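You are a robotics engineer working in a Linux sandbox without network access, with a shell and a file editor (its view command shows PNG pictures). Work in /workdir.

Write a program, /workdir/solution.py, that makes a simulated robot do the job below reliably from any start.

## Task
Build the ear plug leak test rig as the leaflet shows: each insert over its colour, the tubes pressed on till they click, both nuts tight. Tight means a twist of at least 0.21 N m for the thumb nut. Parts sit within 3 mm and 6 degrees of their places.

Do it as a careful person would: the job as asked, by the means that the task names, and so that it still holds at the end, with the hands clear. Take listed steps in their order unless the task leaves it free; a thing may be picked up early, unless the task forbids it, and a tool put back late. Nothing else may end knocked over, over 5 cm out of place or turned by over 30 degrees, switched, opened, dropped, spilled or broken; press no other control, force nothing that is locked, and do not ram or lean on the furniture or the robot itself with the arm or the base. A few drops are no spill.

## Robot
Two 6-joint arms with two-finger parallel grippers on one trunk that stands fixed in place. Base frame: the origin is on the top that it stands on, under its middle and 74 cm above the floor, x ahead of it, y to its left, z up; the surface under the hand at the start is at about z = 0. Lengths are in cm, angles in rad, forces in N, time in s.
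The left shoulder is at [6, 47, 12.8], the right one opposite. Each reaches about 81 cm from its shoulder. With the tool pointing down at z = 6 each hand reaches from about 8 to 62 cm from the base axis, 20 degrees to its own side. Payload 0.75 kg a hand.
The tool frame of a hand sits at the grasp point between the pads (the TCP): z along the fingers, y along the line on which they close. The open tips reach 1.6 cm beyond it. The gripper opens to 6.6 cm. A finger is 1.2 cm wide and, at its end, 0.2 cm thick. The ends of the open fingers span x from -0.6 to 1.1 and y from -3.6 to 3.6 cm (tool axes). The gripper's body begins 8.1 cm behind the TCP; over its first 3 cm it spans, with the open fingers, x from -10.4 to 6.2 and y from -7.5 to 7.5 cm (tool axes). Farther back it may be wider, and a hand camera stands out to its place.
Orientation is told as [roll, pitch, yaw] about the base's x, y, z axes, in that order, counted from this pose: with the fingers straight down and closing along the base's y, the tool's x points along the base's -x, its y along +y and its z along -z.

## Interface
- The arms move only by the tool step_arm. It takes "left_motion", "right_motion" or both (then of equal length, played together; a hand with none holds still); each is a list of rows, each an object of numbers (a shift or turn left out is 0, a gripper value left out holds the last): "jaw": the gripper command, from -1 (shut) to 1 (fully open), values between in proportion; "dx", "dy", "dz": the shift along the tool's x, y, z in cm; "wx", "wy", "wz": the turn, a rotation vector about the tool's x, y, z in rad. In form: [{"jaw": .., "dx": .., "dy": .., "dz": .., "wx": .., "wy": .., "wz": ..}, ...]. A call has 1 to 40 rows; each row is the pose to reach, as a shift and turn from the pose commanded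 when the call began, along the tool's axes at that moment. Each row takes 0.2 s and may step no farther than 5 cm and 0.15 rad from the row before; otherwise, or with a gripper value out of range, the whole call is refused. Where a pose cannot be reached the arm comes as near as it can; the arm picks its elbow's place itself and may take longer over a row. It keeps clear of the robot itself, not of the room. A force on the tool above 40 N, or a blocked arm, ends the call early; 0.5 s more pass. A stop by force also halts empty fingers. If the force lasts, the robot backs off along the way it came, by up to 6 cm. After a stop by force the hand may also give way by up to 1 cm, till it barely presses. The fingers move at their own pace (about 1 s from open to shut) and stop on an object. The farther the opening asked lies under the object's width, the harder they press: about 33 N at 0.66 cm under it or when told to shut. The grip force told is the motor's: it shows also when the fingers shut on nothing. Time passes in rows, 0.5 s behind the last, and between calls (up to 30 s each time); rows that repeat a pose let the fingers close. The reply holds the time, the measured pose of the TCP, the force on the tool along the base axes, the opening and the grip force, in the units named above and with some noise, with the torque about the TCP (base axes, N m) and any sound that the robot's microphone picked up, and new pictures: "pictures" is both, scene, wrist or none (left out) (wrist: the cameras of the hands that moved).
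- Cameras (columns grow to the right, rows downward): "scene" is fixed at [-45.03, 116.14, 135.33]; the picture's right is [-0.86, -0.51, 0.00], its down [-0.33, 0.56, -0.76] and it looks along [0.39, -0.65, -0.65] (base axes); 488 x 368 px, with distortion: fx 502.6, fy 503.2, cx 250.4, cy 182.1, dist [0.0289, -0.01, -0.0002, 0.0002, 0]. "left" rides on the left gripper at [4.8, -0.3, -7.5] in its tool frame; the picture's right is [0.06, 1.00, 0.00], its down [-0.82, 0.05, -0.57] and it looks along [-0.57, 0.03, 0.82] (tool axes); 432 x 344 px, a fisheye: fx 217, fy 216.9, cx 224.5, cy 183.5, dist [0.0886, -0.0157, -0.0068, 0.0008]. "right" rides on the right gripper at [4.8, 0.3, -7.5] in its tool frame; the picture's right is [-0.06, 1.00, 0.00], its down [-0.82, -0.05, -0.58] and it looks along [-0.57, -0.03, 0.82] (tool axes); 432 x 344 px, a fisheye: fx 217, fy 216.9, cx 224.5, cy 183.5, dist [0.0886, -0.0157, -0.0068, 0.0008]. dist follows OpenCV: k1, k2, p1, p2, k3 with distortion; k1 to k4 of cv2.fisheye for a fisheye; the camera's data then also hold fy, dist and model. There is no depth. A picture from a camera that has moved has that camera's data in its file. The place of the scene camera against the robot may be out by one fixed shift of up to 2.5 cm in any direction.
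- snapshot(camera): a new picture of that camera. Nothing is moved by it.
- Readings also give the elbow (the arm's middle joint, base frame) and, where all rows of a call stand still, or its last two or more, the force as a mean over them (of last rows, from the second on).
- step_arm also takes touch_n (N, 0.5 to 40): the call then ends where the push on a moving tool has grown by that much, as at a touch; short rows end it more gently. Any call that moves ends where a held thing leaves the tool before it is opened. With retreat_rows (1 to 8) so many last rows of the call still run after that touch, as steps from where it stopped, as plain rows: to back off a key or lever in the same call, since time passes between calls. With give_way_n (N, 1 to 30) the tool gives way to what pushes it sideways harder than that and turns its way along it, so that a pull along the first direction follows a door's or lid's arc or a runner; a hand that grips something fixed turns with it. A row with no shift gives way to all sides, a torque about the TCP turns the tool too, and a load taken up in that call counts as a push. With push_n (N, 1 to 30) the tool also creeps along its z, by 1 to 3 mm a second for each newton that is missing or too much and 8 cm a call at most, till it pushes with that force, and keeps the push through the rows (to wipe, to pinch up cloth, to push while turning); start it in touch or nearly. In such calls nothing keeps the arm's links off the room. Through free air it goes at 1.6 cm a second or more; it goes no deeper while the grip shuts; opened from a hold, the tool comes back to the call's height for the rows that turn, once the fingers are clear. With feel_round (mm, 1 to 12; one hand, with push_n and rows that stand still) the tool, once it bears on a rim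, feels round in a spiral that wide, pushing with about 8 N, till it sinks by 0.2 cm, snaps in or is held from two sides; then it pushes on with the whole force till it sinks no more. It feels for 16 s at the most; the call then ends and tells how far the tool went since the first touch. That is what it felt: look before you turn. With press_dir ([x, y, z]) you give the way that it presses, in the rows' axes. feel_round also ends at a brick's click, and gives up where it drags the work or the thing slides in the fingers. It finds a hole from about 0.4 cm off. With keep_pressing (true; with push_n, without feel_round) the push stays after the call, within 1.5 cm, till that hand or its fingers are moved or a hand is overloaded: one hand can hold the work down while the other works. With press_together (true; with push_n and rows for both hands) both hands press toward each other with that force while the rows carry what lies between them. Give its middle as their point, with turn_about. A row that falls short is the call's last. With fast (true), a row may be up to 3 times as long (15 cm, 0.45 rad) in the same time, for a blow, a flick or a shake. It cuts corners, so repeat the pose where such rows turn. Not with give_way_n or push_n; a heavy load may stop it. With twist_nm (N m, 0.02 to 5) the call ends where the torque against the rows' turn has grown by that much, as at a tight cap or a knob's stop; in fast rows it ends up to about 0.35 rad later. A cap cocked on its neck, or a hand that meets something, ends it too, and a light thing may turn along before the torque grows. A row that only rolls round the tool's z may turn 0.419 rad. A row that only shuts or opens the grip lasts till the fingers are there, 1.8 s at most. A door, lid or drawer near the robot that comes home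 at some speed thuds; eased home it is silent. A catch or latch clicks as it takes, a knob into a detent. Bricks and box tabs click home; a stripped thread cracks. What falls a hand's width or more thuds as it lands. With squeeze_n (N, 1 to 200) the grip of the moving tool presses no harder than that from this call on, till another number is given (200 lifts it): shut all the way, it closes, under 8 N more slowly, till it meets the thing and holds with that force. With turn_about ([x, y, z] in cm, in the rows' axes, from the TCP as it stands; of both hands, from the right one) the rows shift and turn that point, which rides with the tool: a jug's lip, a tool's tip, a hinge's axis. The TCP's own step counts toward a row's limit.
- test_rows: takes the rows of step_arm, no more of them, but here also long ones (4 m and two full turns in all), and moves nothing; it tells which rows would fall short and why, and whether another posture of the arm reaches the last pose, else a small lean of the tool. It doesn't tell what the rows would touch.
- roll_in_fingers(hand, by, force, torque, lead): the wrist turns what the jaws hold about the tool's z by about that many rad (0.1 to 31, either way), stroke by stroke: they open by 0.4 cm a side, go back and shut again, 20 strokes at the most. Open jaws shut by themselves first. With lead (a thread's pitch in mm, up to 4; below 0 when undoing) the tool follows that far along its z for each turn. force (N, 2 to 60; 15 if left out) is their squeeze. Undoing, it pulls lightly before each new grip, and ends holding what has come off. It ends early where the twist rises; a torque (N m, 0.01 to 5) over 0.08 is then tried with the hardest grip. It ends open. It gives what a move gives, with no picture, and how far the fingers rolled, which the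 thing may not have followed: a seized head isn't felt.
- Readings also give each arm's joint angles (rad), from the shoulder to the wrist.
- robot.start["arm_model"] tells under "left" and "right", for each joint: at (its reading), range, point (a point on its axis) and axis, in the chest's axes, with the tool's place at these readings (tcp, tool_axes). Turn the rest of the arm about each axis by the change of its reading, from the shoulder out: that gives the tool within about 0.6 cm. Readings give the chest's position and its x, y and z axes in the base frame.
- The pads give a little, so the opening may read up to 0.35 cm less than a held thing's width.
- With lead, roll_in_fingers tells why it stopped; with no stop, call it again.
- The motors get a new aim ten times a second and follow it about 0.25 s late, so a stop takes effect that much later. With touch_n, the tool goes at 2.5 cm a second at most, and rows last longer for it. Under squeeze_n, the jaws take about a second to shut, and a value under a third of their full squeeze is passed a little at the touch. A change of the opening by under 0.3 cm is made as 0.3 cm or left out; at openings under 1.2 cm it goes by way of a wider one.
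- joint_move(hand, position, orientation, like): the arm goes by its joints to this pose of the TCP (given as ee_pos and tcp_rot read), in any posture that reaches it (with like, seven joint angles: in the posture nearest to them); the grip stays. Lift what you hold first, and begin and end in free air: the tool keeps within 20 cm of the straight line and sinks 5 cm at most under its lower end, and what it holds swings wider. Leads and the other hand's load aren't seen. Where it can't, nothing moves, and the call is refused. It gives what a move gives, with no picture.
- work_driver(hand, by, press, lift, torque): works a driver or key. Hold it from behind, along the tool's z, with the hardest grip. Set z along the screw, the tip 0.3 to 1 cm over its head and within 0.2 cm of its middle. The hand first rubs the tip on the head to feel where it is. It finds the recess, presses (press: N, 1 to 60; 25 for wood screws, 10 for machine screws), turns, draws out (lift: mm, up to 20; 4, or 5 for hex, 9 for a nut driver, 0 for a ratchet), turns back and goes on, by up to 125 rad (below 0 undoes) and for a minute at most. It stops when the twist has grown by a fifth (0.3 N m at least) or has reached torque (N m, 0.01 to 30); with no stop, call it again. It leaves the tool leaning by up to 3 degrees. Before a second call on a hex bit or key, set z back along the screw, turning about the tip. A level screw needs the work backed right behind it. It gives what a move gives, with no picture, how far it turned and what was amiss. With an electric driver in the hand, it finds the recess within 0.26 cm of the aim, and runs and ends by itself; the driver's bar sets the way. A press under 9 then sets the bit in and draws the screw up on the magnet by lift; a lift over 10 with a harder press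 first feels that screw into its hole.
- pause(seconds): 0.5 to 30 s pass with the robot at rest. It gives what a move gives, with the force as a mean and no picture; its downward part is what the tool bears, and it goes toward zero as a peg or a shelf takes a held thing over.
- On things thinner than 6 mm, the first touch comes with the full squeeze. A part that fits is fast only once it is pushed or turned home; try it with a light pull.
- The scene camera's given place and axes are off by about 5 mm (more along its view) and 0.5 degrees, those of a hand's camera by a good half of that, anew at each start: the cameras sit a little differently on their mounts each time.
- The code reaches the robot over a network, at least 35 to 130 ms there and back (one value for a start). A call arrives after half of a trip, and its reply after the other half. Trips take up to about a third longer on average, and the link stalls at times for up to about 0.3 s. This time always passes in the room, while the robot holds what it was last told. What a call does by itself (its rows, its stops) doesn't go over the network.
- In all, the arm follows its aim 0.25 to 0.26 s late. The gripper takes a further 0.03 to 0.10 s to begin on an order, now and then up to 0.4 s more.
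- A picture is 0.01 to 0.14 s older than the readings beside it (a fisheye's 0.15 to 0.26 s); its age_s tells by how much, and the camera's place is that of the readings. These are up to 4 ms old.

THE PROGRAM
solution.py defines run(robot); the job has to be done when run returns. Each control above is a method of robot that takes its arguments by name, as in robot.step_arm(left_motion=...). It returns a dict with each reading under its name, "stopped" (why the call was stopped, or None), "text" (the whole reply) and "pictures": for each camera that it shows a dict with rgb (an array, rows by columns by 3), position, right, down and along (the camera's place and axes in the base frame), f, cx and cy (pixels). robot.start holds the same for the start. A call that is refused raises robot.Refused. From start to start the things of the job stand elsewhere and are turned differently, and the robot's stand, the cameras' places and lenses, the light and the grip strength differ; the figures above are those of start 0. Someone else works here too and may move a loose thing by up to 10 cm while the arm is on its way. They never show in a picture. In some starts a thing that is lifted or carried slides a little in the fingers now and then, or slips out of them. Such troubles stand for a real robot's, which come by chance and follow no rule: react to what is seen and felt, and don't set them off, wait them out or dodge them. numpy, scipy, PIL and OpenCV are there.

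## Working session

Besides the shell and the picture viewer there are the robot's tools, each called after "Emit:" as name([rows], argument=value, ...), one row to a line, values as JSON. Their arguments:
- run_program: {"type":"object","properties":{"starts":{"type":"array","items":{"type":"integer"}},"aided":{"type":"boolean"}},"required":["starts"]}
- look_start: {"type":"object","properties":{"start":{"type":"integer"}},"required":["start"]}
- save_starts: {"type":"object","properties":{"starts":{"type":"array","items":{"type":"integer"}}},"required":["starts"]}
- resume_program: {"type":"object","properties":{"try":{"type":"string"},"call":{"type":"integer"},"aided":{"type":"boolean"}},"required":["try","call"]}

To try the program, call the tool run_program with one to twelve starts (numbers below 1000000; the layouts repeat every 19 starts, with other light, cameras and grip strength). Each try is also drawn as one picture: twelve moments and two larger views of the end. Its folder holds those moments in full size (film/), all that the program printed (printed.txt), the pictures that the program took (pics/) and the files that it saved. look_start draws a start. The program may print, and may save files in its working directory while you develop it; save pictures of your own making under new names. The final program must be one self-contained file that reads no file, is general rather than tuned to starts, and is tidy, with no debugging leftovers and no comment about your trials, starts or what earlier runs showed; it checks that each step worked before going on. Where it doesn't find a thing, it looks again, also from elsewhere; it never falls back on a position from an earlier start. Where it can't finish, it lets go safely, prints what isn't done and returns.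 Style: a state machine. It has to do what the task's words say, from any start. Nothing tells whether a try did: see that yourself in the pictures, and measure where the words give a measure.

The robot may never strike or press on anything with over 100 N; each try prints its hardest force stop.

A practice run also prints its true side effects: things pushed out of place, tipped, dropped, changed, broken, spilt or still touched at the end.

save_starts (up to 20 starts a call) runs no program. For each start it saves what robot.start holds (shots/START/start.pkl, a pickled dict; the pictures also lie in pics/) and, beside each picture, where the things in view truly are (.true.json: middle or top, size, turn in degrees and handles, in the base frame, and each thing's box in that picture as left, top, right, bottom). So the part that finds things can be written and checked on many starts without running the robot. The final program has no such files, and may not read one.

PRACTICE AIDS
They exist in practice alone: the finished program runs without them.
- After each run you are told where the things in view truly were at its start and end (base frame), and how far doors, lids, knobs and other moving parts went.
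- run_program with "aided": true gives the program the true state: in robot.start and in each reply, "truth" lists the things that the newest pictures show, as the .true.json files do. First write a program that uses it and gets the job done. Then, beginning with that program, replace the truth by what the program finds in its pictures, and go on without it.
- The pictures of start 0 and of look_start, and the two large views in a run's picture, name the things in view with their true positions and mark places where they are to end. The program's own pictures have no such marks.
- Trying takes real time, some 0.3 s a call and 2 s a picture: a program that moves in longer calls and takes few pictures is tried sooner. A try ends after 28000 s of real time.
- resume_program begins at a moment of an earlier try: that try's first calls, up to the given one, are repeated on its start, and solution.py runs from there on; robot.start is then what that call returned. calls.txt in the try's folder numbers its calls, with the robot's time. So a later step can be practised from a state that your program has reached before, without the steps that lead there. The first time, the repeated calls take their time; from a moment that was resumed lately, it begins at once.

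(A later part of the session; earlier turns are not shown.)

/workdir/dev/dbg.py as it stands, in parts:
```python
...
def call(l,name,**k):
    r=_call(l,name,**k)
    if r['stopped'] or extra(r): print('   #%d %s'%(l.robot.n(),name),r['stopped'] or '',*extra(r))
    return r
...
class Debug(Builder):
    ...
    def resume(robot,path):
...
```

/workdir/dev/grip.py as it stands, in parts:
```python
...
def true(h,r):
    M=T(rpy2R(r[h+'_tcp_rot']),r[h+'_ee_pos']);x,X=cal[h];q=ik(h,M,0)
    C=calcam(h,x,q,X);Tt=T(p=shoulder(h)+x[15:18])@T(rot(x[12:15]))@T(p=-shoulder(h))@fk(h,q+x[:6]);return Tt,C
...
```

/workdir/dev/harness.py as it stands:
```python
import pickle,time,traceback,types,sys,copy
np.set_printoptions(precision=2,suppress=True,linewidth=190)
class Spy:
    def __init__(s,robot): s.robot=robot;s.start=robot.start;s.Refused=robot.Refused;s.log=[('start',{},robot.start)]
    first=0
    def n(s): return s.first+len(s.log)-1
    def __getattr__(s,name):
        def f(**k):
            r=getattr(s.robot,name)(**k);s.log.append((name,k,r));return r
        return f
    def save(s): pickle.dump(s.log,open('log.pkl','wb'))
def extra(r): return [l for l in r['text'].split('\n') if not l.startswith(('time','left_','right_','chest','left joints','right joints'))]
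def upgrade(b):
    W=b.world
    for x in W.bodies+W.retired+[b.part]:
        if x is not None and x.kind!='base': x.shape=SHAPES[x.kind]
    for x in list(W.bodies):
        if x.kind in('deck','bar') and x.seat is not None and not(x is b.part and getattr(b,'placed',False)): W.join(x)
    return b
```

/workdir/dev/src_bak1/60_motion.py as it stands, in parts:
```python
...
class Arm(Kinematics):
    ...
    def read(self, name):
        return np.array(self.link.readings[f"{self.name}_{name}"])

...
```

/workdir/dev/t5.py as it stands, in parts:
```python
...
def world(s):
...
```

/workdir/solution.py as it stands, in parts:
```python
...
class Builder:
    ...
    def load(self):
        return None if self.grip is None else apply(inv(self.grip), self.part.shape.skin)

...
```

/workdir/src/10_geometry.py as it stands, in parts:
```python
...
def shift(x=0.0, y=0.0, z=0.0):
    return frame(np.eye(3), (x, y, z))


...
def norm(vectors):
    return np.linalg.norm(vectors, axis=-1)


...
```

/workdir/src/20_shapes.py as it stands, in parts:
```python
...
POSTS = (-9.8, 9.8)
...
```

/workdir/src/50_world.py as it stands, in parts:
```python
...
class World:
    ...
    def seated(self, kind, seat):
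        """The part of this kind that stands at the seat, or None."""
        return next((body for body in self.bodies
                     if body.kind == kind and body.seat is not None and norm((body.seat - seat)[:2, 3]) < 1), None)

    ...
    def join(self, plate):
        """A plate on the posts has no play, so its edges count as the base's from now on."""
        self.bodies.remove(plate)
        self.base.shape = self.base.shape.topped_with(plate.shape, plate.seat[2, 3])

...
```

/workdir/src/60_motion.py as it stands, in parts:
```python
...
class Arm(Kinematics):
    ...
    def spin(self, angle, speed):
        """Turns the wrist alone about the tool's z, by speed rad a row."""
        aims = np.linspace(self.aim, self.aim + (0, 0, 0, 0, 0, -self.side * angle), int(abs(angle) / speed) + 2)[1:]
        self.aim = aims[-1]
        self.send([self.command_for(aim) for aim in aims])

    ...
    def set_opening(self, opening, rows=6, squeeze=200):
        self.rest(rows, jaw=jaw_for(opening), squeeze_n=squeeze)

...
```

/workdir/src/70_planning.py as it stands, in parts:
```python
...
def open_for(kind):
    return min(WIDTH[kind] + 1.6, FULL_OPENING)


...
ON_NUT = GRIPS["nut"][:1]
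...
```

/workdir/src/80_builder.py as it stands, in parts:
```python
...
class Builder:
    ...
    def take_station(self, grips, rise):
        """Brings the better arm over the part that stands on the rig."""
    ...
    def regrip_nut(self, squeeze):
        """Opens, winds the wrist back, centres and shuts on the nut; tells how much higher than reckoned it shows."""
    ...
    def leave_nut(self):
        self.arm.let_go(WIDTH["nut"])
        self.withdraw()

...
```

```bash
cd /workdir && ls runs/060_start90 | grep -v -E '^(state|v[0-9])' ; grep -n -E "run_down|tighten|fit the bar" runs/060_start90/log.txt | head -30; awk '/run_down/{f=1} f' runs/060_start90/log.txt | cut -c1-420 | tail -75
```

```text
calls.txt
film
film.png
log.pkl
log.txt
pics
printed.txt
solution.py
200:#434 t1061/1119 plan fit the bar at x = 0.0
201:#434 t1061/1119 look_ahead fit the bar at x = 0.0
202:#434 t1061/1120 choose fit the bar at x = 0.0
204:#434 t1061/1121 approach fit the bar at x = 0.0
206:#438 t1077/1133 grasp fit the bar at x = 0.0
208:#446 t1095/1147 carry fit the bar at x = 0.0
210:#448 t1105/1159 arrive fit the bar at x = 0.0
212:#450 t1111/1167 seat fit the bar at x = 0.0
216:#470 t1168/1250 release fit the bar at x = 0.0
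218:#477 t1179/1261 plan fit the bar at x = 0.0
219:#477 t1179/1261 check fit the bar at x = 0.0
220:#477 t1179/1262 advance fit the bar at x = 0.0
247:#522 t1292/1388 run_down fit the nut at x = -9.8
273:#611 t1481/1612 run_down fit the nut at x = 9.8
282:#667 t1599/1780 plan tighten the nut at x = 9.8
283:#667 t1599/1780 tighten tighten the nut at x = 9.8
286:0.15 0.12 #762 t1717/2023 advance tighten the nut at x = 9.8
287:#762 t1717/2023 plan tighten the nut at x = -9.8
288:#762 t1717/2023 tighten tighten the nut at x = -9.8
291:0.07 0.10 0.08 0.12 0.07 0.11 0.10 0.10 0.09 0.11 0.07 0.11 0.16 0.06 0.08 0.12 0.12 0.11 0.14 0.14 0.12 0.13 0.14 0.17 0.13 0.15 0.16 0.12 0.41 0.49 #887 t1869/2347 advance tighten the nut at x = -9.8
292:#887 t1869/2347 plan tighten the nut at x = 9.8
293:#887 t1869/2347 tighten tighten the nut at x = 9.8
295:0.25 0.37 0.49 #904 t1908/2386 advance tighten the nut at x = 9.8
#522 t1292/1388 run_down fit the nut at x = -9.8
   #526 look B
0.00    #532 look B
0.05    #538 look B
0.06    #547 look B
0.04    #553 look B base d -1.8 0.7 -0.6
0.07    #563 look B base d -0.3 0.1 -0.1
0.02    #572 look B
0.05 #580 t1411/1530 advance fit the nut at x = -9.8
#580 t1411/1530 plan fit the nut at x = 9.8
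#580 t1411/1530 choose fit the nut at x = 9.8
    left [28.42 30.71  0.71] cost 0.5 1.0 tilt -0 h 5.5 3.75 
#580 t1411/1532 approach fit the nut at x = 9.8
   #584 look n
#584 t1427/1542 grasp fit the nut at x = 9.8
   #592 look 
#592 t1446/1560 carry fit the nut at x = 9.8
   #594 look B
#594 t1453/1569 arrive fit the nut at x = 9.8
   #596 look Bl miss [[0.13, -0.36, 3.7]] Fz -2.5
#596 t1458/1575 seat fit the nut at x = 9.8
   #603 look Bl miss [[-0.09, -0.5, 0.73]] Fz -2.4
#604 t1469/1598 release fit the nut at x = 9.8
   #611 look Bl
#611 t1481/1611 plan fit the nut at x = 9.8
#611 t1481/1611 check fit the nut at x = 9.8
#611 t1481/1612 run_down fit the nut at x = 9.8
   #615 look Bl
0.04    #622 look Bl
0.08    #632 look Bl
0.02    #638 look Bl
0.05    #647 look Bl
0.04    #652 look l
0.01    #659 look Bl
0.07 #667 t1599/1780 advance fit the nut at x = 9.8
#667 t1599/1780 plan tighten the nut at x = 9.8
#667 t1599/1780 tighten tighten the nut at x = 9.8
   #671 look Bl
0.07 0.06 0.04 0.02 0.03 0.05 0.05 0.09 0.02 0.06 0.04 0.06 0.02 0.07 0.04 0.05 0.06 0.05 0.06 0.08 0.08 0.07 0.02 0.03 0.07 0.11 0.04 0.06 0.08 0.05 0.05 0.06 0.05 0.03 0.04 0.04 0.04 0.06 0.08 0.08 0.06 0.05 0.08 0.00 0.02 0.06 0.01 0.05 0.05 0.05 0.05 0.06 0.08 0.06 0.05 0.06 0.07 0.07 0.04 0.07 0.08 0.07 0.05 0.07 0.06 0.06 0.11 0.11 0.13 0.08 0.10 0.10    #753 look Bl base d -0.3 0.4 -0.1
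0.15 0.12 #762 t1717/2023 advance tighten the nut at x = 9.8
#762 t1717/2023 plan tighten the nut at x = -9.8
#762 t1717/2023 tighten tighten the nut at x = -9.8
   #767 look Bl base d 3.0 -0.6 0.2
0.02 0.06 -0.00 0.05 0.07 0.03 0.04 0.08 0.03 0.08 0.05 0.05 0.07 0.04 0.05 0.02 0.08 0.03 0.03 0.06 0.08 0.06 0.08 0.04 0.07 0.09 0.06 0.06 0.06 0.05 0.05 0.06 0.07 0.03 0.06 0.04 0.08 0.07 0.06 0.06 0.08 0.07 0.04 0.09 0.11 0.06 0.07 0.09 0.08 0.08 0.06 0.07 0.10 0.08 0.08 0.05 0.11 0.07 0.10 0.07 0.05 0.08 0.10 0.09 0.06 0.07 0.07 0.06 0.09 0.10 0.06 0.10    #849 look B base d -0.9 0.3 -0.2
0.07 0.10 0.08 0.12 0.07 0.11 0.10 0.10 0.09 0.11 0.07 0.11 0.16 0.06 0.08 0.12 0.12 0.11 0.14 0.14 0.12 0.13 0.14 0.17 0.13 0.15 0.16 0.12 0.41 0.49 #887 t1869/2347 advance tighten the nut at x = -9.8
#887 t1869/2347 plan tighten the nut at x = 9.8
#887 t1869/2347 tighten tighten the nut at x = 9.8
   #892 look Bl base d -0.7 0.1 -0.2
0.25 0.37 0.49 #904 t1908/2386 advance tighten the nut at x = 9.8
#904 t1908/2386 plan 
#904 t1908/2386 finish 
```

View /workdir/runs/060_start90/film.png

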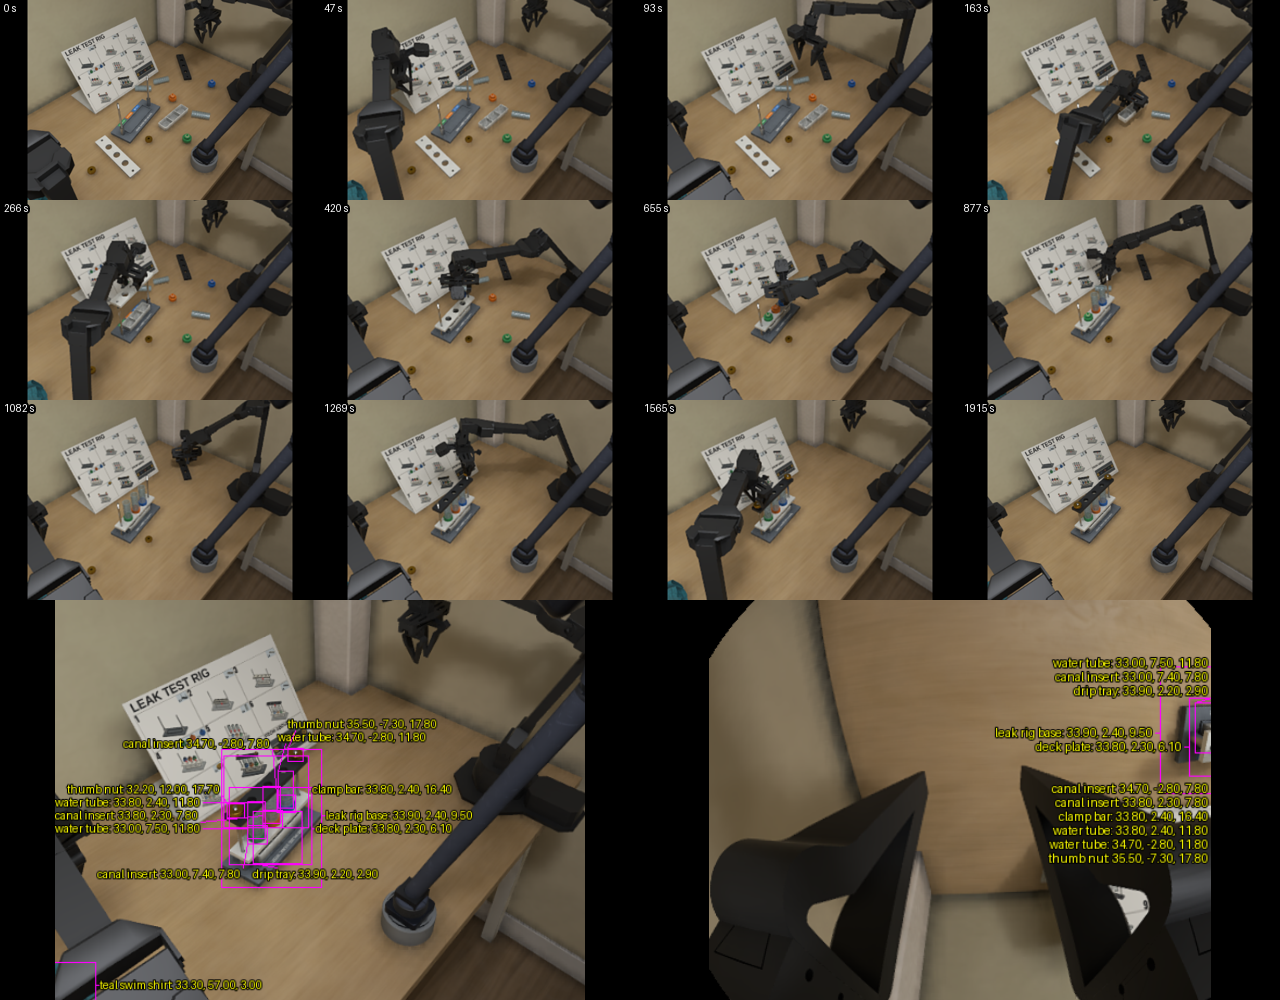

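```bash
cd /workdir && cat > dev/q13.py <<'E'
import sys,glob,re
for d in sorted(glob.glob('runs/%s_start*'%sys.argv[1])):
    t=open(d+'/log.txt').read()
    parts=re.split(r'#\d+ t\S+ tighten tighten the nut at x = (\S+)\n',t)[1:]
    print(d[-3:])
    for x,p in zip(parts[::2],parts[1::2]):
        p=re.sub(r'#\d+ .*\n','| ',p)
        v=re.findall(r'-?0\.\d\d|\|',p)
        while v and v[-1]=='|': v.pop()
        print('  ',x,' '.join(s.replace('0.','') for s in v[-int(sys.argv[2]):]))
E
python dev/q13.py 060 30
```

```text
t84
   9.8 06 08 01 04 06 05 05 07 03 04 03 05 05 07 04 06 03 05 04 08 12 07 04 09 09 14 07 08 15 14
   -9.8 08 15 16 13 13 17 18 18 18 16 20 19 24 23 18 19 23 22 24 25 29 29 28 31 28 30 25 30 32 33
   9.8 | 09 20 34 41
t85
   9.8 03 04 05 10 07 08 02 05 05 03 08 05 06 07 06 07 07 10 10 07 10 05 12 06 09 10 13 10 15 15
   -9.8 13 12 13 13 10 10 12 13 12 17 13 12 14 15 17 17 18 14 17 19 19 18 22 21 32 30 29 30 32 34
   9.8 | 23 33 42
t86
   9.8 02 05 02 05 05 04 03 05 06 06 01 03 04 09 06 03 02 05 10 04 09 07 07 05 06 10 07 08 12 11
   -9.8 14 13 13 17 11 11 13 15 15 19 17 20 18 20 25 20 19 20 23 26 22 27 27 21 23 25 26 29 34 32
   9.8 | 33 26 25 11 16 27 34 37
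t87
   9.8 07 02 07 03 07 03 09 06 04 03 06 06 05 03 05 11 10 06 09 06 08 10 08 10 09 10 10 10 11 14
   -9.8 10 13 13 14 12 12 16 14 16 21 18 17 19 23 21 22 16 17 19 18 22 23 21 20 21 24 24 28 33 31
   9.8 | 20 30 37 37
t88
   9.8 04 03 07 03 01 03 05 07 08 10 04 06 07 07 05 06 06 09 09 09 08 09 09 11 13 07 10 09 15 13
   -9.8 09 12 12 12 09 10 17 14 11 16 17 14 17 20 15 16 17 13 14 21 19 19 21 25 20 26 28 31 33 32
   9.8 | 49 51
t89
   9.8 08 02 06 07 03 02 08 04 06 01 05 03 02 07 07 05 06 05 07 04 07 10 05 12 08 08 08 09 14 12
   -9.8 20 21 13 | 19 16 23 20 21 25 23 20 21 24 22 24 22 24 21 25 25 24 27 26 30 28 33 27 34 32
   9.8 | 35 41
t90
   9.8 06 01 05 05 05 05 06 08 06 05 06 07 07 04 07 08 07 05 07 06 06 11 11 13 08 10 10 | 15 12
   -9.8 07 10 08 12 07 11 10 10 09 11 07 11 16 06 08 12 12 11 14 14 12 13 14 17 13 15 16 12 41 49
   9.8 | 25 37 49
t91
   9.8 03 04 02 04 02 06 06 02 01 09 05 05 05 04 04 03 05 03 06 03 08 04 09 09 09 09 12 06 12 11
   -9.8 10 11 16 17 15 17 20 17 23 17 20 22 18 18 26 25 26 23 23 23 27 25 | 29 26 33 27 25 32 31
   9.8 | 09 14 19 23 32 37
t92
   9.8 09 09 06 05 03 04 09 02 06 07 05 04 05 05 06 05 06 08 06 03 04 07 07 06 04 05 09 08 13 15
   -9.8 20 15 15 17 21 18 20 17 22 21 21 21 22 | 21 21 19 24 22 23 24 23 25 24 25 23 24 25 41 44
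   9.8 | 32 26 19 14 17 41 42
t93
   9.8 04 00 05 01 05 02 03 02 06 -01 04 03 02 05 05 00 02 05 06 08 05 05 03 05 10 02 05 09 11 11
   -9.8 14 16 12 15 19 20 22 20 18 16 21 20 20 24 25 21 23 22 25 24 24 26 29 29 29 30 31 30 34 36
   9.8 | 35 28 29 18 04 23 24 39 43
t94
   9.8 04 05 05 05 05 02 03 06 01 06 06 03 08 05 05 07 04 06 -02 05 11 07 06 07 08 10 15 10 14 13
   -9.8 11 13 13 12 15 15 15 17 19 20 19 19 23 23 24 20 26 23 22 24 24 27 27 23 28 30 33 29 31 38
   9.8 | 40 38
t95
   9.8 02 04 08 05 06 05 02 04 03 06 06 02 04 07 08 03 04 06 05 03 03 04 05 04 09 10 08 09 11 12
   -9.8 15 17 13 21 19 14 17 20 15 16 19 22 24 21 22 21 22 19 25 24 22 25 24 26 23 29 25 28 39 40
   9.8 | 44 49
```

```bash
cd /workdir && cat src/60_motion.py
```

```text
# ------------------------------------------------------------------------------------ motion

FULL_OPENING = 6.6
STIFFNESS = np.array([4300, 21000, 42000, 7000, 3700, 1040])  # of each joint's drive, in N cm per rad


def jaw_for(opening):
    return np.clip(2 * opening / FULL_OPENING - 1, -1, 1)


def friction(joints):
    """Command minus reading for each joint at rest, and by how much more it trails when it moves."""
    reach = rot((0, joints[1], 0))[0] @ UPPER_ARM + FOREARM * np.sin(joints[1] + joints[2])
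    shoulder = 0.45 * max(reach, 20) - 1
    return np.array([[0, -3 - shoulder, -6, 0, 0, 0], [3, shoulder, 7, 3, 5, 3]]) * 1e-3


class Arm(Kinematics):
    """Moves one arm along joint paths and makes up for its friction and sag."""

    def __init__(self, name, link):
        super().__init__(name)
        self.link = link
        self.aim = self.joints                       # the readings that the last move was to reach
        self.command = self.nominal_tool(self.aim)   # the pose that the robot was last told
        self.sag = np.zeros((2, 6))                  # what the friction model misses, for each way
        self.lead = np.zeros(6)                      # from -1 to 1: the way each joint is being driven
        self.adrift = True                           # the robot has changed its command by itself

    @property
    def joints(self):
        return self.read_joints(self.link.readings)

    @property
    def opening(self):
        return self.link.readings[self.name + "_gripper_width"]

    @property
    def squeezing(self):
        return self.link.readings[self.name + "_grasp_force"] > 4

    def command_for(self, joints):
        middle, slack = friction(joints)
        return joints + middle + self.lead * slack + (self.sag * [1 - self.lead, 1 + self.lead]).mean(0)

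    def learn(self, gain):
        share = np.array([0.7 - 0.3 * self.lead, 0.7 + 0.3 * self.lead])
        self.sag = np.clip(self.sag + gain * share * (self.aim - self.joints), -0.02, 0.02)

    def send(self, commands, jaw=None, picture=False, **options):
        """Plays one row for each set of joint commands; gives the last reply."""
        for first in range(0, len(commands), 40):
            poses = [self.nominal_tool(joints) for joints in commands[first:first + 40]]
            rows = [dict(zip(("wx", "wy", "wz", "dx", "dy", "dz"), untwist(inv(self.command) @ pose).tolist()))
                    for pose in poses]
            if jaw is not None:
                rows = [dict(row, jaw=float(jaw)) for row in rows]
            if picture and first + 40 >= len(commands):
                options["pictures"] = "wrist"
            reply = self.link.call("step_arm", **{self.name + "_motion": rows}, **options)
            self.command = poses[-1]
            self.heed(reply)
        return reply

    def heed(self, reply):
        if reply["stopped"] or "out of reach" in reply["text"]:
            self.lose_track()
            raise Setback(f"the arm has stopped ({reply['stopped'] or 'out of reach'})")

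    def lose_track(self):
        self.aim = self.joints
        self.command = self.nominal_tool(self.aim)
        self.adrift = True

    def set_joints(self, aim, lead):
        """Tells the robot a nearby pose as an absolute one, which it takes up more exactly than a row."""
        self.aim, self.lead = aim, lead
        joints = self.command_for(aim)
        self.command = self.nominal_tool(joints)
        attitude = Rotation.from_matrix((self.command @ inv(DOWN))[:3, :3]).as_euler("xyz")
        reply = self.link.call("joint_move", hand=self.name, position=self.command[:3, 3].tolist(),
                               orientation=attitude.tolist(), like=np.insert(joints, 2, 0).tolist())
        self.adrift = False
        self.heed(reply)

    def anchor(self):
        if self.adrift:
            self.set_joints(self.joints, np.zeros(6))

    def nudge(self, pose, learn=True):
        """A move of some millimetres. Joints that are in place stay where their friction holds them."""
        aim = self.path([pose])[0]
        gap = aim - self.joints
        self.set_joints(aim, np.sign(gap) * (abs(gap) > 0.0009))
        if learn:
            self.learn(0.4)

    def follow(self, path, learn=True, **options):
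        """Takes the readings through the path, one row for each entry."""
        start = self.joints
        wanted = np.clip(75 * np.diff(np.vstack([start, path]), axis=0) / friction(start)[1], -1, 1)
        ramp = int(3 * abs(wanted[0] - self.lead).max())
        commands = []
        for joints, lead in zip([start] * ramp + list(path), [wanted[0]] * ramp + list(wanted)):
            self.lead = self.lead + np.clip(lead - self.lead, -1 / 3, 1 / 3)
            commands.append(self.command_for(joints))
        self.aim = path[-1]
        self.send(commands, **options)
        if learn:
            self.learn(0.5)

    def pace(self, fine, step, **options):
        """Follows a finely given joint path at step cm a row, easing in and out."""
        poses = [self.nominal_tool(joints) for joints in fine]
        moves = np.array([untwist(inv(a) @ b) for a, b in zip(poses, poses[1:])])
        way = np.r_[0, np.cumsum(np.maximum(norm(moves[:, 3:]), 32 * norm(moves[:, :3])))]
        for count in itertools.count(1):
            rows = np.arange(count)
            steps = np.minimum(step, np.minimum(0.3 * 2.0 ** rows, 0.12 * 2.0 ** rows[::-1]))
            if steps.sum() >= way[-1]:
                break
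        marks = np.cumsum(steps) * way[-1] / steps.sum()
        self.follow(np.array([np.interp(marks, way, column) for column in fine.T]).T, **options)

    def glide(self, waypoints, step=3.0, **options):
        """Goes by the joints through the waypoints, in free air."""
        self.anchor()
        corners = np.vstack([self.joints, waypoints])
        legs = [np.linspace(a, b, 13)[:-1] for a, b in zip(corners, corners[1:])]
        self.pace(np.vstack(legs + [corners[-1]]), step, **options)

    def path(self, poses):
        path = [self.joints_for(pose, margin=-0.02) for pose in poses]
        if any(joints is None for joints in path):
            raise Setback("the way is out of reach")

    def straight(self, pose, step, **options):
        """Takes the tool along a straight line to the pose."""
        start = self.tool(self.joints)
        gap = untwist(inv(start) @ pose)
        self.pace(self.path([start @ twist(share * gap) for share in np.linspace(0, 1, 21)]), step, **options)

    def winding(self, force):
        """By how much the commands lead the joints when the fingertips push down with the force."""
        links = self.true_links(self.aim)
        wrench = np.r_[np.cross(apply(links[-1], FINGERTIP), (0, 0, -force)), 0, 0, -force]
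        return wrench @ self.jacobian(links) / STIFFNESS

    def push(self, pose, before, force):
        """Winds up the joints to push down with the force, and steers the tool back to the upright line through the pose."""
        self.aim = self.path([shift(z=self.tool(self.joints)[2, 3] - pose[2, 3]) @ pose])[0]
        self.lead = np.zeros(6)
        self.learn(0.6)
        self.send([self.command_for(self.aim) + self.winding(now) for now in ((before + force) / 2, force, force)])

    @property
    def spun(self):
        """How far the wrist is turned about the tool's z."""
        return -self.side * self.joints[5]

    @property
    def torque(self):
        """The torque against a turn about the tool's z."""
        return -self.tool(self.joints)[:3, 2] @ self.link.readings[self.name + "_torque"]

    def spin(self, angle, speed):
        """Turns the wrist alone about the tool's z, by speed rad a row."""
        aims = np.linspace(self.aim, self.aim + (0, 0, 0, 0, 0, -self.side * angle), int(abs(angle) / speed) + 2)[1:]
        self.aim = aims[-1]
        self.send([self.command_for(aim) for aim in aims])

    def rest(self, rows=4, **options):
        """Stands still, with the command in the middle of the friction's range."""
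        commands = []
        for _ in range(rows):
            self.lead = self.lead - np.clip(self.lead, -1 / 3, 1 / 3)
            commands.append(self.command_for(self.aim))
        return self.send(commands, **options)

    def set_opening(self, opening, rows=6, squeeze=200):
        self.rest(rows, jaw=jaw_for(opening), squeeze_n=squeeze)

    def let_go(self, width):
        """Stops pressing, then opens a little at a time: a sudden release flicks loose parts away."""
        self.aim = self.joints
        self.rest(5)
        for play in (0.1, 0.5, 0.9):
            self.set_opening(width + play, 4)


class Setback(Exception):
    """A step did not work; the state machine decides how to go on."""


class Link:
    """The connection to the robot, with its latest readings."""

    def __init__(self, robot):
        self.robot, self.readings = robot, dict(robot.start)
        self.clicked = False

    def call(self, name, **arguments):
        try:
            reply = getattr(self.robot, name)(**arguments)
        except self.robot.Refused as refusal:
            raise Setback(f"the robot refused a call ({refusal})") from refusal
        self.readings.update(reply)
        self.clicked |= bool(re.search(r"heard:.*(snap|click)", reply["text"]))
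        return reply
```

```bash
cd /workdir && cat dev/x9.py; ls shots | head -3; python - <<'E'
import json,glob
f=glob.glob('shots/*/pics/*scene.true.json')+glob.glob('shots/*/*scene.true.json')+glob.glob('pics/*scene*.true.json')
print(f[:2]); d=json.load(open(f[0])); print(type(d)); print([x for x in (d if isinstance(d,list) else d['things']) if 'nut' in str(x)][:1])
E
sed -n 1,40p dev/build.py; grep -n "class Spy" -A22 solution.py
```

```text
def run(robot):
    b,st=Debug.resume(robot,'/workdir/runs/053_start57/state360.pkl');print(st.__name__,[str(s) for s in b.todo[:3]])
    drive(b,st,lambda b,st:b.step.kind=='bar',quiet=True)
0
1
10
['shots/3/pics/000_scene.true.json', 'shots/8/pics/000_scene.true.json']
<class 'dict'>
[{'name': 'thumb nut', 'centre': [29.1, 20.8, 0.8], 'size': [3.0, 2.9, 1.5], 'yaw': 135.0, 'tilt': 0, 'foot_top_z': [0.0, 1.5], 'box': [162, 263, 177, 277]}]
import sys,glob
src=''.join(open(f).read() for f in sorted(glob.glob('/workdir/src/[0-9]*.py'))).rstrip('\n')+'\n'
if len(sys.argv)>1: src+='\n\n'+open('/workdir/dev/harness.py').read()+''.join(open(f).read() for f in sys.argv[1:])
open('/workdir/solution.py','w').write(src)
print(src.count('\n'),'lines')
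2103:class Spy:
2104-    def __init__(s,robot): s.robot=robot;s.start=robot.start;s.Refused=robot.Refused;s.log=[('start',{},robot.start)]
2105-    first=0
2106-    def n(s): return s.first+len(s.log)-1
2107-    def __getattr__(s,name):
2108-        def f(**k):
2109-            r=getattr(s.robot,name)(**k);s.log.append((name,k,r));return r
2110-        return f
2111-    def save(s): pickle.dump(s.log,open('log.pkl','wb'))
2112-def extra(r): return [l for l in r['text'].split('\n') if not l.startswith(('time','left_','right_','chest','left joints','right joints'))]
2113-def upgrade(b):
2114-    W=b.world
2115-    for x in W.bodies+W.retired+[b.part]:
2116-        if x is not None and x.kind!='base': x.shape=SHAPES[x.kind]
2117-    for x in list(W.bodies):
2118-        if x.kind in('deck','bar') and x.seat is not None and not(x is b.part and getattr(b,'placed',False)): W.join(x)
2119-    return b
2120-def rd(a,name): return np.array(a.link.readings[f"{a.name}_{name}"])
2121-Arm.read=rd
2122-def overlay(b,view,name,extra=(),k=2):
2123-    o=cv2.resize(view.lens['rgb'][...,::-1],None,fx=k,fy=k,interpolation=cv2.INTER_CUBIC);C=inv(view.camera())
2124-    items=[(x.shape,C@x.pose,(0,0,255)) for x in b.world.bodies]+[(s,p,(255,0,255)) for s,p in list(view.loads)+list(extra)]
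2125-    for i,(s,p,col) in enumerate(items):
```

```bash
cd /workdir && cat > dev/x11.py <<'E'
def things(r):
    t=r['truth']
    if isinstance(t,dict): t=t.get('things',[y for x in t.values() for y in (x['things'] if isinstance(x,dict) else x)])
    return t
def probe(b,angle,n,each=1):
    a=b.arm
    for k in range(n):
        a.spin(angle,0.04)
        if k%each==each-1:
            T=a.torque;r=b.link.call('snapshot',camera='scene');t=things(r)
            nuts=sorted([x for x in t if 'nut' in x['name']],key=lambda x:norm(np.array(x['centre'])-b.part.centre))
            base=[x for x in t if 'base' in x['name']]
            print('%.0f T%.2f w%.2f n'%(np.degrees(a.spun),T,a.opening),*['%.0f'%x['yaw'] for x in nuts[:2]],'b',*['%.0f'%x['yaw'] for x in base[:1]],end=' | ')
    print()
def run(robot):
    b,st=Debug.resume(robot,'/workdir/runs/060_start90/state887.pkl')
    b.take_station(ON_NUT,1.5)
    b.regrip_nut(200);probe(b,0.04,14)
    b.regrip_nut(200);probe(b,0.04,8)
    b.arm.set_opening(open_for('nut'),3);b.arm.spin(1.5,0.4);b.arm.set_opening(0,6,200);probe(b,-0.04,16)
    b.leave_nut()
E
python dev/build.py dev/dbg.py dev/x11.py
```

```text
2234 lines
```

Emit:
resume_program(try="060_start90", call=887, aided=true)

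```text
start 90: the program ran to its end; ended at 1967 s after 105 calls; force stops 0; side effects: none; picture: runs/061_start90/film.png
truly, at the start (base frame, cm): leak rig base middle [34.0, 2.4, 9.5], turned 101.0 degrees; drip tray middle [22.5, -9.0, 1.3], turned -90.0 degrees; deck plate middle [26.5, 20.3, 0.5], turned 176.0 degrees; canal insert middle [22.8, -38.9, 2.2], turned -82.0 degrees; canal insert middle [30.8, -18.0, 2.2], turned -23.0 degrees; canal insert middle [10.8, -3.5, 2.2], turned -160.0 degrees; clamp bar middle [43.3, -42.2, 0.6], turned -40.0 degrees; water tube middle [43.7, -24.2, 1.5], turned 152.0 degrees; water tube middle [14.3, -17.9, 1.5], turned -62.0 degrees; water tube middle [46.1, -13.8, 1.5], turned -50.0 degrees; thumb nut middle [28.3, 30.8, 0.8], turned -78.0 degrees; thumb nut middle [22.5, 6.7, 0.8], turned -106.0 degrees; teal swim shirt middle [33.3, 57.0, 3.0], its own corners (two of the hem, then the upper outer ends) [[25.6, 59.1, 0.2], [32.2, 54.1, 0.5], [32.1, 48.4, 0.1], [27.8, 65.9, 0.1]], the middle of its top edge [43.1, 54.5, 0.9], 18% lying open
truly, at the end (base frame, cm): leak rig base middle [33.8, 2.6, 9.5], turned 97.0 degrees; drip tray middle [33.7, 2.5, 2.9], turned -83.0 degrees; deck plate middle [33.7, 2.6, 6.1], turned 97.0 degrees; canal insert middle [34.4, -2.6, 7.8], turned 16.0 degrees; canal insert middle [33.7, 2.6, 7.8], turned 12.0 degrees; canal insert middle [33.1, 7.7, 7.8], turned -168.0 degrees; clamp bar middle [33.7, 2.6, 16.4], turned 97.0 degrees; water tube middle [33.7, 2.6, 11.8], turned -113.0 degrees; water tube middle [34.4, -2.6, 11.8], turned -135.0 degrees; water tube middle [33.1, 7.7, 11.8], turned -8.0 degrees; thumb nut middle [32.6, 12.4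, 17.7], turned 120.0 degrees; thumb nut middle [34.9, -7.1, 17.8], turned -99.0 degrees; leak rig leaflet middle [60.4, -9.0, 13.3], turned -90.0 degrees
   #892 look Bl base d -0.7 0.0 -0.2
   #901 snapshot  taken
-141 T0.11 w2.81 n 122 -96 b 100 |    #903 snapshot  taken
-140 T0.25 w2.77 n 122 -96 b 100 |    #905 snapshot  taken
-138 T0.37 w2.77 n 122 -96 b 100 |    #907 snapshot  taken
-136 T0.51 w2.77 n 122 -96 b 100 |    #909 snapshot  taken
-134 T0.66 w2.77 n 122 -96 b 100 |    #911 snapshot  taken
-132 T0.69 w2.81 n 121 -97 b 99 |    #913 snapshot  taken
-130 T0.56 w2.81 n 120 -97 b 99 |    #915 snapshot  taken
-127 T0.56 w2.84 n 120 -97 b 99 |    #917 snapshot  taken
-125 T0.56 w2.87 n 119 -97 b 99 |    #919 snapshot  taken
-123 T0.52 w2.87 n 119 -98 b 98 |    #921 snapshot  taken
-120 T0.47 w2.87 n 119 -98 b 98 |    #923 snapshot  taken
-118 T0.44 w2.87 n 119 -98 b 98 |    #925 snapshot  taken
-114 T0.20 w2.84 n 119 -98 b 98 |    #927 snapshot  taken
-112 T0.18 w2.81 n 119 -98 b 98 | 
   #930 look l
   #938 snapshot  taken
-141 T0.17 w2.84 n 119 -98 b 98 |    #940 snapshot  taken
-139 T0.01 w2.81 n 119 -98 b 98 |    #942 snapshot  taken
-137 T0.22 w2.77 n 119 -98 b 98 |    #944 snapshot  taken
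-135 T0.34 w2.77 n 119 -98 b 98 |    #946 snapshot  taken
-133 T0.47 w2.77 n 118 -98 b 98 |    #948 snapshot  taken
-132 T0.59 w2.77 n 118 -98 b 98 |    #950 snapshot  taken
-130 T0.68 w2.81 n 118 -98 b 98 |    #952 snapshot  taken
-127 T0.64 w2.81 n 118 -98 b 98 | 
   #957 snapshot  taken
-39 T-0.47 w2.87 n 118 -98 b 98 |    #959 snapshot  taken
-41 T-0.47 w2.87 n 118 -98 b 98 |    #961 snapshot  taken
-44 T-0.40 w2.87 n 118 -98 b 98 |    #963 snapshot  taken
-47 T-0.18 w2.84 n 119 -98 b 98 |    #965 snapshot  taken
-49 T-0.30 w2.84 n 119 -98 b 98 |    #967 snapshot  taken
-51 T-0.27 w2.81 n 119 -98 b 98 |    #969 snapshot  taken
-53 T-0.21 w2.77 n 119 -98 b 98 |    #971 snapshot  taken
-56 T-0.28 w2.77 n 120 -98 b 98 |    #973 snapshot  taken
-58 T-0.32 w2.74 n 120 -98 b 98 |    #975 snapshot  taken
-60 T-0.36 w2.74 n 120 -98 b 98 |    #977 snapshot  taken
-62 T-0.38 w2.74 n 120 -98 b 98 |    #979 snapshot  taken
-65 T-0.38 w2.74 n 121 -98 b 98 |    #981 snapshot  taken
-67 T-0.18 w2.71 n 121 -98 b 98 |    #983 snapshot  taken
-69 T-0.32 w2.71 n 121 -98 b 98 |    #985 snapshot  taken
-72 T-0.25 w2.64 n 121 -99 b 97 |    #987 snapshot  taken
-75 T0.11 w2.48 n 120 -99 b 97 |
```

```bash
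cd /workdir && grep -n -E "tighten tighten|finish" runs/060_start84/log.txt | cut -c1-80; cat > dev/x11.py <<'E'
def things(r):
    t=r['truth']
    if isinstance(t,dict): t=t.get('things',[y for x in t.values() for y in (x['things'] if isinstance(x,dict) else x)])
    return t
def truth(b):
    r=b.spy.snapshot(camera='scene');t=things(r)
    nuts=sorted([x for x in t if 'nut' in x['name']],key=lambda x:norm(np.array(x['centre'])-b.part.centre))
    base=[x for x in t if 'base' in x['name']];bar=[x for x in t if 'bar' in x['name']]
    return '[%.0f n'%np.degrees(b.arm.spun)+' '.join('%.0f@%.1f'%(x['yaw'],x['centre'][2]) for x in nuts[:2])+' b%.0f w%.2f]'%(base[0]['yaw'],b.arm.opening)
def probe(b,angle,n,each=4,limit=0.55):
    a=b.arm;print(truth(b),end=' ')
    for k in range(n):
        a.spin(angle,0.04);T=a.torque;print('%.0f'%(100*T),end=' ')
        if abs(T)>limit or a.opening<2.68: break
        if k%each==each-1 and k<n-1: print(truth(b),end=' ')
    print(truth(b))
def pick_nut(b,k):
    b.part=b.world.seated('nut',shift(x=POSTS[k]));b.take_station(ON_NUT,1.5)
E
cat dev/x11.py > dev/x12.py; cat >> dev/x12.py <<'E'
def run(robot):
    b,st=Debug.resume(robot,'/workdir/runs/060_start84/stateNNN.pkl')
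    pick_nut(b,0)
    for _ in range(3):
        b.regrip_nut(200);probe(b,0.04,24)
    b.leave_nut()
E
ls runs/060_start84/state8*
```

```text
280:#677 t1646/1869 tighten tighten the nut at x = 9.8
284:#760 t1754/2110 tighten tighten the nut at x = -9.8
288:#843 t1864/2374 tighten tighten the nut at x = 9.8
292:#861 t1908/2418 finish 
runs/060_start84/state843.pkl
runs/060_start84/state861.pkl
```

```bash
cd /workdir && sed -i 's/stateNNN/state843/' dev/x12.py && cat >> dev/x12.py <<'E'
    print('other');pick_nut(b,1)
    b.regrip_nut(200);probe(b,0.04,24)
    b.leave_nut()
E
python dev/build.py dev/dbg.py dev/x12.py
```

```text
2240 lines
```

Emit:
resume_program(try="060_start84", call=843, aided=true)

```text
start 84: the program ran to its end; ended at 2045 s after 150 calls; force stops 0; side effects: none; picture: runs/062_start84/film.png
truly, at the start (base frame, cm): leak rig base middle [31.9, -7.9, 9.5], turned -88.0 degrees; drip tray middle [22.5, -9.0, 1.3], turned -90.0 degrees; deck plate middle [26.2, 11.2, 0.5], turned 8.0 degrees; canal insert middle [42.7, -17.2, 2.2], turned -153.0 degrees; canal insert middle [38.9, -26.4, 2.2], turned -15.0 degrees; canal insert middle [27.9, 24.5, 2.2], turned 68.0 degrees; clamp bar middle [34.4, -38.4, 0.6], turned -9.0 degrees; water tube middle [27.4, -27.4, 1.5], turned -51.0 degrees; water tube middle [11.4, -29.5, 1.5], turned 131.0 degrees; water tube middle [15.1, -22.4, 1.5], turned -80.0 degrees; thumb nut middle [13.4, -14.4, 0.8], turned -53.0 degrees; thumb nut middle [9.6, 6.2, 0.8], turned 91.0 degrees; teal swim shirt middle [33.3, 57.0, 3.0], its own corners (two of the hem, then the upper outer ends) [[25.6, 59.1, 0.2], [32.2, 54.1, 0.5], [32.1, 48.4, 0.1], [27.8, 65.9, 0.1]],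 the middle of its top edge [43.2, 54.5, 0.9], 18% lying open; leak rig leaflet middle [57.9, -4.0, 13.3], turned -91.0 degrees
truly, at the end (base frame, cm): leak rig base middle [32.2, -6.2, 9.5], turned -90.0 degrees; drip tray middle [32.2, -6.3, 2.9], turned -90.0 degrees; deck plate middle [32.2, -6.2, 6.1], turned 90.0 degrees; canal insert middle [32.2, -1.1, 7.8], turned 18.0 degrees; canal insert middle [32.2, -6.3, 7.8], turned 38.0 degrees; canal insert middle [32.1, -11.4, 7.8], turned 67.0 degrees; clamp bar middle [32.2, -6.1, 16.4], turned 90.0 degrees; water tube middle [32.1, -11.4, 11.8], turned 15.0 degrees; water tube middle [32.2, -6.3, 11.8], turned -120.0 degrees; water tube middle [32.2, -1.1, 11.8], turned 45.0 degrees; thumb nut middle [32.1, -16.0, 17.7], turned 178.0 degrees; thumb nut middle [32.2, 3.6, 17.7], turned -81.0 degrees; teal swim shirt middle [33.3, 57.0, 3.0], its own corners (two of the hem, then the upper outer ends) [[25.6, 59.1, 0.2], [32.2, 54.1, 0.5], [32.1, 48.4, 0.1], [27.8, 65.9, 0.1]], the middle of its top edge [43.2, 54.5, 0.9], 18% lying open; leak rig leaflet middle [57.9, -4.0, 13.3], turned -91.0 degrees
   #847 look Bl
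[-143 n-44@17.7 -178@17.7 b-88 w2.88] 31 31 28 28 [-135 n-48@17.7 -178@17.7 b-88 w2.88] 23 22 16 6 [-125 n-48@17.7 -178@17.7 b-88 w2.83] 12 24 38 36 [-116 n-52@17.7 -178@17.7 b-88 w2.78] 34 39 39 39 [-108 n-60@17.7 -178@17.7 b-88 w2.78] 41 42 40 45 [-99 n-68@17.7 -178@17.8 b-88 w2.78] 45 47 43 47 [-90 n-77@17.7 -178@17.7 b-88 w2.78]
   #888 look Bl
[-143 n-76@17.7 -178@17.7 b-88 w2.88] 27 19 10 10 [-134 n-77@17.7 -178@17.7 b-88 w2.81] 18 22 28 37 [-126 n-77@17.7 -178@17.7 b-88 w2.76] 43 47 52 52 [-118 n-79@17.7 -178@17.7 b-88 w2.81] 48 49 5 6 [-107 n-79@17.7 -178@17.7 b-88 w2.81] 9 13 19 23 [-98 n-79@17.7 -178@17.7 b-88 w2.71] 33 37 30 29 [-89 n-80@17.7 -179@17.7 b-89 w2.66]
   #927 look l
[-142 n-80@17.7 -179@17.7 b-89 w2.90] 37 24 9 7 [-134 n-80@17.7 -179@17.7 b-89 w2.83] 15 18 28 28 [-125 n-80@17.7 -179@17.7 b-89 w2.76] 35 40 48 50 [-117 n-80@17.7 -179@17.7 b-89 w2.81] 50 46 18 5 [-106 n-81@17.7 -180@17.7 b-90 w2.76] 10 11 15 [-100 n-81@17.7 -180@17.7 b-90 w2.64]
other
   #968 look B base d -2.6 2.8 -1.8
[-142 n-180@17.7 -81@17.7 b-90 w2.86] 5 10 16 21 [-134 n-180@17.7 -81@17.7 b-90 w2.78] 28 37 31 47 [-126 n179@17.7 -81@17.7 b-90 w2.78] 55 [-124 n178@17.7 -81@17.7 b-90 w2.78]
```

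```bash
cd /workdir && cat dev/x11.py > dev/x12.py; cat >> dev/x12.py <<'E'
def run(robot):
    b,st=Debug.resume(robot,'/workdir/runs/060_start84/state760.pkl')
    for k,n in ((0,22),(1,14),(0,14),(1,14),(0,14),(1,14),(0,14),(1,14)):
        print('nut',k);pick_nut(b,k);b.regrip_nut(200);probe(b,0.07,n,each=50,limit=0.45);b.leave_nut()
E
python dev/build.py dev/dbg.py dev/x12.py
```

```text
2235 lines
```

Emit:
resume_program(try="060_start84", call=760, aided=true)

```text
start 84: the program ran to its end; ended at 2167 s after 230 calls; force stops 0; side effects: none; picture: runs/063_start84/film.png
truly, at the start (base frame, cm): leak rig base middle [31.9, -7.9, 9.5], turned -88.0 degrees; drip tray middle [22.5, -9.0, 1.3], turned -90.0 degrees; deck plate middle [26.2, 11.2, 0.5], turned 8.0 degrees; canal insert middle [42.7, -17.2, 2.2], turned -153.0 degrees; canal insert middle [38.9, -26.4, 2.2], turned -15.0 degrees; canal insert middle [27.9, 24.5, 2.2], turned 68.0 degrees; clamp bar middle [34.4, -38.4, 0.6], turned -9.0 degrees; water tube middle [27.4, -27.4, 1.5], turned -51.0 degrees; water tube middle [11.4, -29.5, 1.5], turned 131.0 degrees; water tube middle [15.1, -22.4, 1.5], turned -80.0 degrees; thumb nut middle [13.4, -14.4, 0.8], turned -53.0 degrees; thumb nut middle [9.6, 6.2, 0.8], turned 91.0 degrees; teal swim shirt middle [33.3, 57.0, 3.0], its own corners (two of the hem, then the upper outer ends) [[25.6, 59.1, 0.2], [32.2, 54.1, 0.5], [32.1, 48.4, 0.1], [27.8, 65.9, 0.1]], the middle of its top edge [43.2, 54.5, 0.9], 18% lying open; leak rig leaflet middle [57.9, -4.0, 13.3], turned -91.0 degrees
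truly, at the end (base frame, cm): leak rig base middle [31.7, -6.3, 9.5], turned -90.0 degrees; drip tray middle [31.7, -6.4, 2.9], turned -90.0 degrees; deck plate middle [31.7, -6.3, 6.1], turned 90.0 degrees; canal insert middle [31.8, -1.2, 7.8], turned 18.0 degrees; canal insert middle [31.7, -6.3, 7.8], turned 38.0 degrees; canal insert middle [31.7, -11.5, 7.8], turned 67.0 degrees; clamp bar middle [31.8, -6.2, 16.4], turned 90.0 degrees; water tube middle [31.7, -11.5, 11.8], turned 16.0 degrees; water tube middle [31.7, -6.4, 11.8], turned -120.0 degrees; water tube middle [31.8, -1.2, 11.8], turned 45.0 degrees; thumb nut middle [31.7, -16.1, 17.7], turned 105.0 degrees; thumb nut middle [31.7, 3.5, 17.8], turned 2.0 degrees; teal swim shirt middle [33.3, 57.0, 3.0], its own corners (two of the hem, then the upper outer ends) [[25.6, 59.1, 0.2], [32.2, 54.1, 0.5], [32.1, 48.4, 0.1], [27.8, 65.9, 0.1]], the middle of its top edge [43.2, 54.5, 0.9], 18% lying open; leak rig leaflet middle [57.9, -4.0, 13.3], turned -91.0 degrees
nut 0
   #765 look Bl
[-143 n-165@17.8 -178@17.7 b-88 w2.81] 9 7 10 8 8 10 10 8 8 8 14 10 6 7 6 8 7 8 6 6 8 10 [-55 n105@17.8 -178@17.7 b-88 w2.78]
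nut 1
   #803 look B
[-143 n-177@17.7 105@17.8 b-88 w2.83] 7 16 18 19 23 22 24 20 18 25 23 24 27 27 [-88 n137@17.7 105@17.8 b-88 w2.76]
nut 0
   #832 look Bl
[-143 n105@17.8 137@17.7 b-88 w2.88] 13 8 12 12 12 13 13 11 17 14 15 16 14 18 [-88 n51@17.8 137@17.7 b-88 w2.88]
nut 1
   #863 look B
[-143 n137@17.7 51@17.8 b-88 w2.88] 33 30 31 9 16 24 32 36 35 41 42 39 39 38 [-89 n107@17.7 50@17.8 b-89 w2.78]
nut 0
   #894 look Bl
[-143 n50@17.8 107@17.7 b-89 w2.78] 20 23 24 23 25 23 27 24 24 28 24 47 [-97 n4@17.8 107@17.7 b-89 w2.78]
nut 1
   #921 look B base d -1.3 -0.9 -1.0
[-143 n107@17.7 4@17.8 b-89 w2.88] 10 15 27 29 44 30 15 18 16 [-107 n106@17.7 3@17.8 b-90 w2.64]
nut 0
   #950 look Bl
[-143 n3@17.8 106@17.7 b-90 w2.83] 4 28 57 [-134 n2@17.8 106@17.7 b-90 w2.76]
nut 1
   #971 look B base d -0.4 -1.2 -0.8
[-142 n106@17.7 2@17.8 b-90 w2.88] 9 19 23 34 44 47 [-121 n105@17.7 2@17.8 b-90 w2.81]
```

```bash
cd /workdir && cat dev/x11.py > dev/x12.py; cat >> dev/x12.py <<'E'
def till_jump(b,step=0.05):
    a=b.arm;print(truth(b),end=' ');T=[]
    while a.spun<2.4:
        a.spin(step,0.04);T.append(a.torque);print('%.0f'%(100*T[-1]),end=' ')
        if len(T)>8 and T[-1]>np.median(T[-7:-1])+0.14 and T[-1]>0.3 or T[-1]>0.5 or a.opening<2.68: break
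    print(truth(b))
def run(robot):
    b,st=Debug.resume(robot,'/workdir/runs/060_start84/state760.pkl')
    r=b.spy.snapshot(camera='scene');print([x for x in things(r) if 'nut' in x['name'] or 'bar' in x['name']])
    print('nut 0');pick_nut(b,0);b.regrip_nut(200);probe(b,0.28,6,each=50);b.leave_nut()
    print('nut 1');pick_nut(b,1);b.regrip_nut(200);probe(b,0.07,11,each=50);b.leave_nut()
    print('nut 0');pick_nut(b,0);b.regrip_nut(200);till_jump(b)
    print('back');probe(b,-0.04,20,each=5,limit=0.6)
    print('again');b.regrip_nut(200);till_jump(b);b.leave_nut()
    print('nut 1');pick_nut(b,1);b.regrip_nut(200);probe(b,0.04,14,each=50,limit=0.6);b.leave_nut()
E
python dev/build.py dev/dbg.py dev/x12.py
```

```text
2246 lines
```

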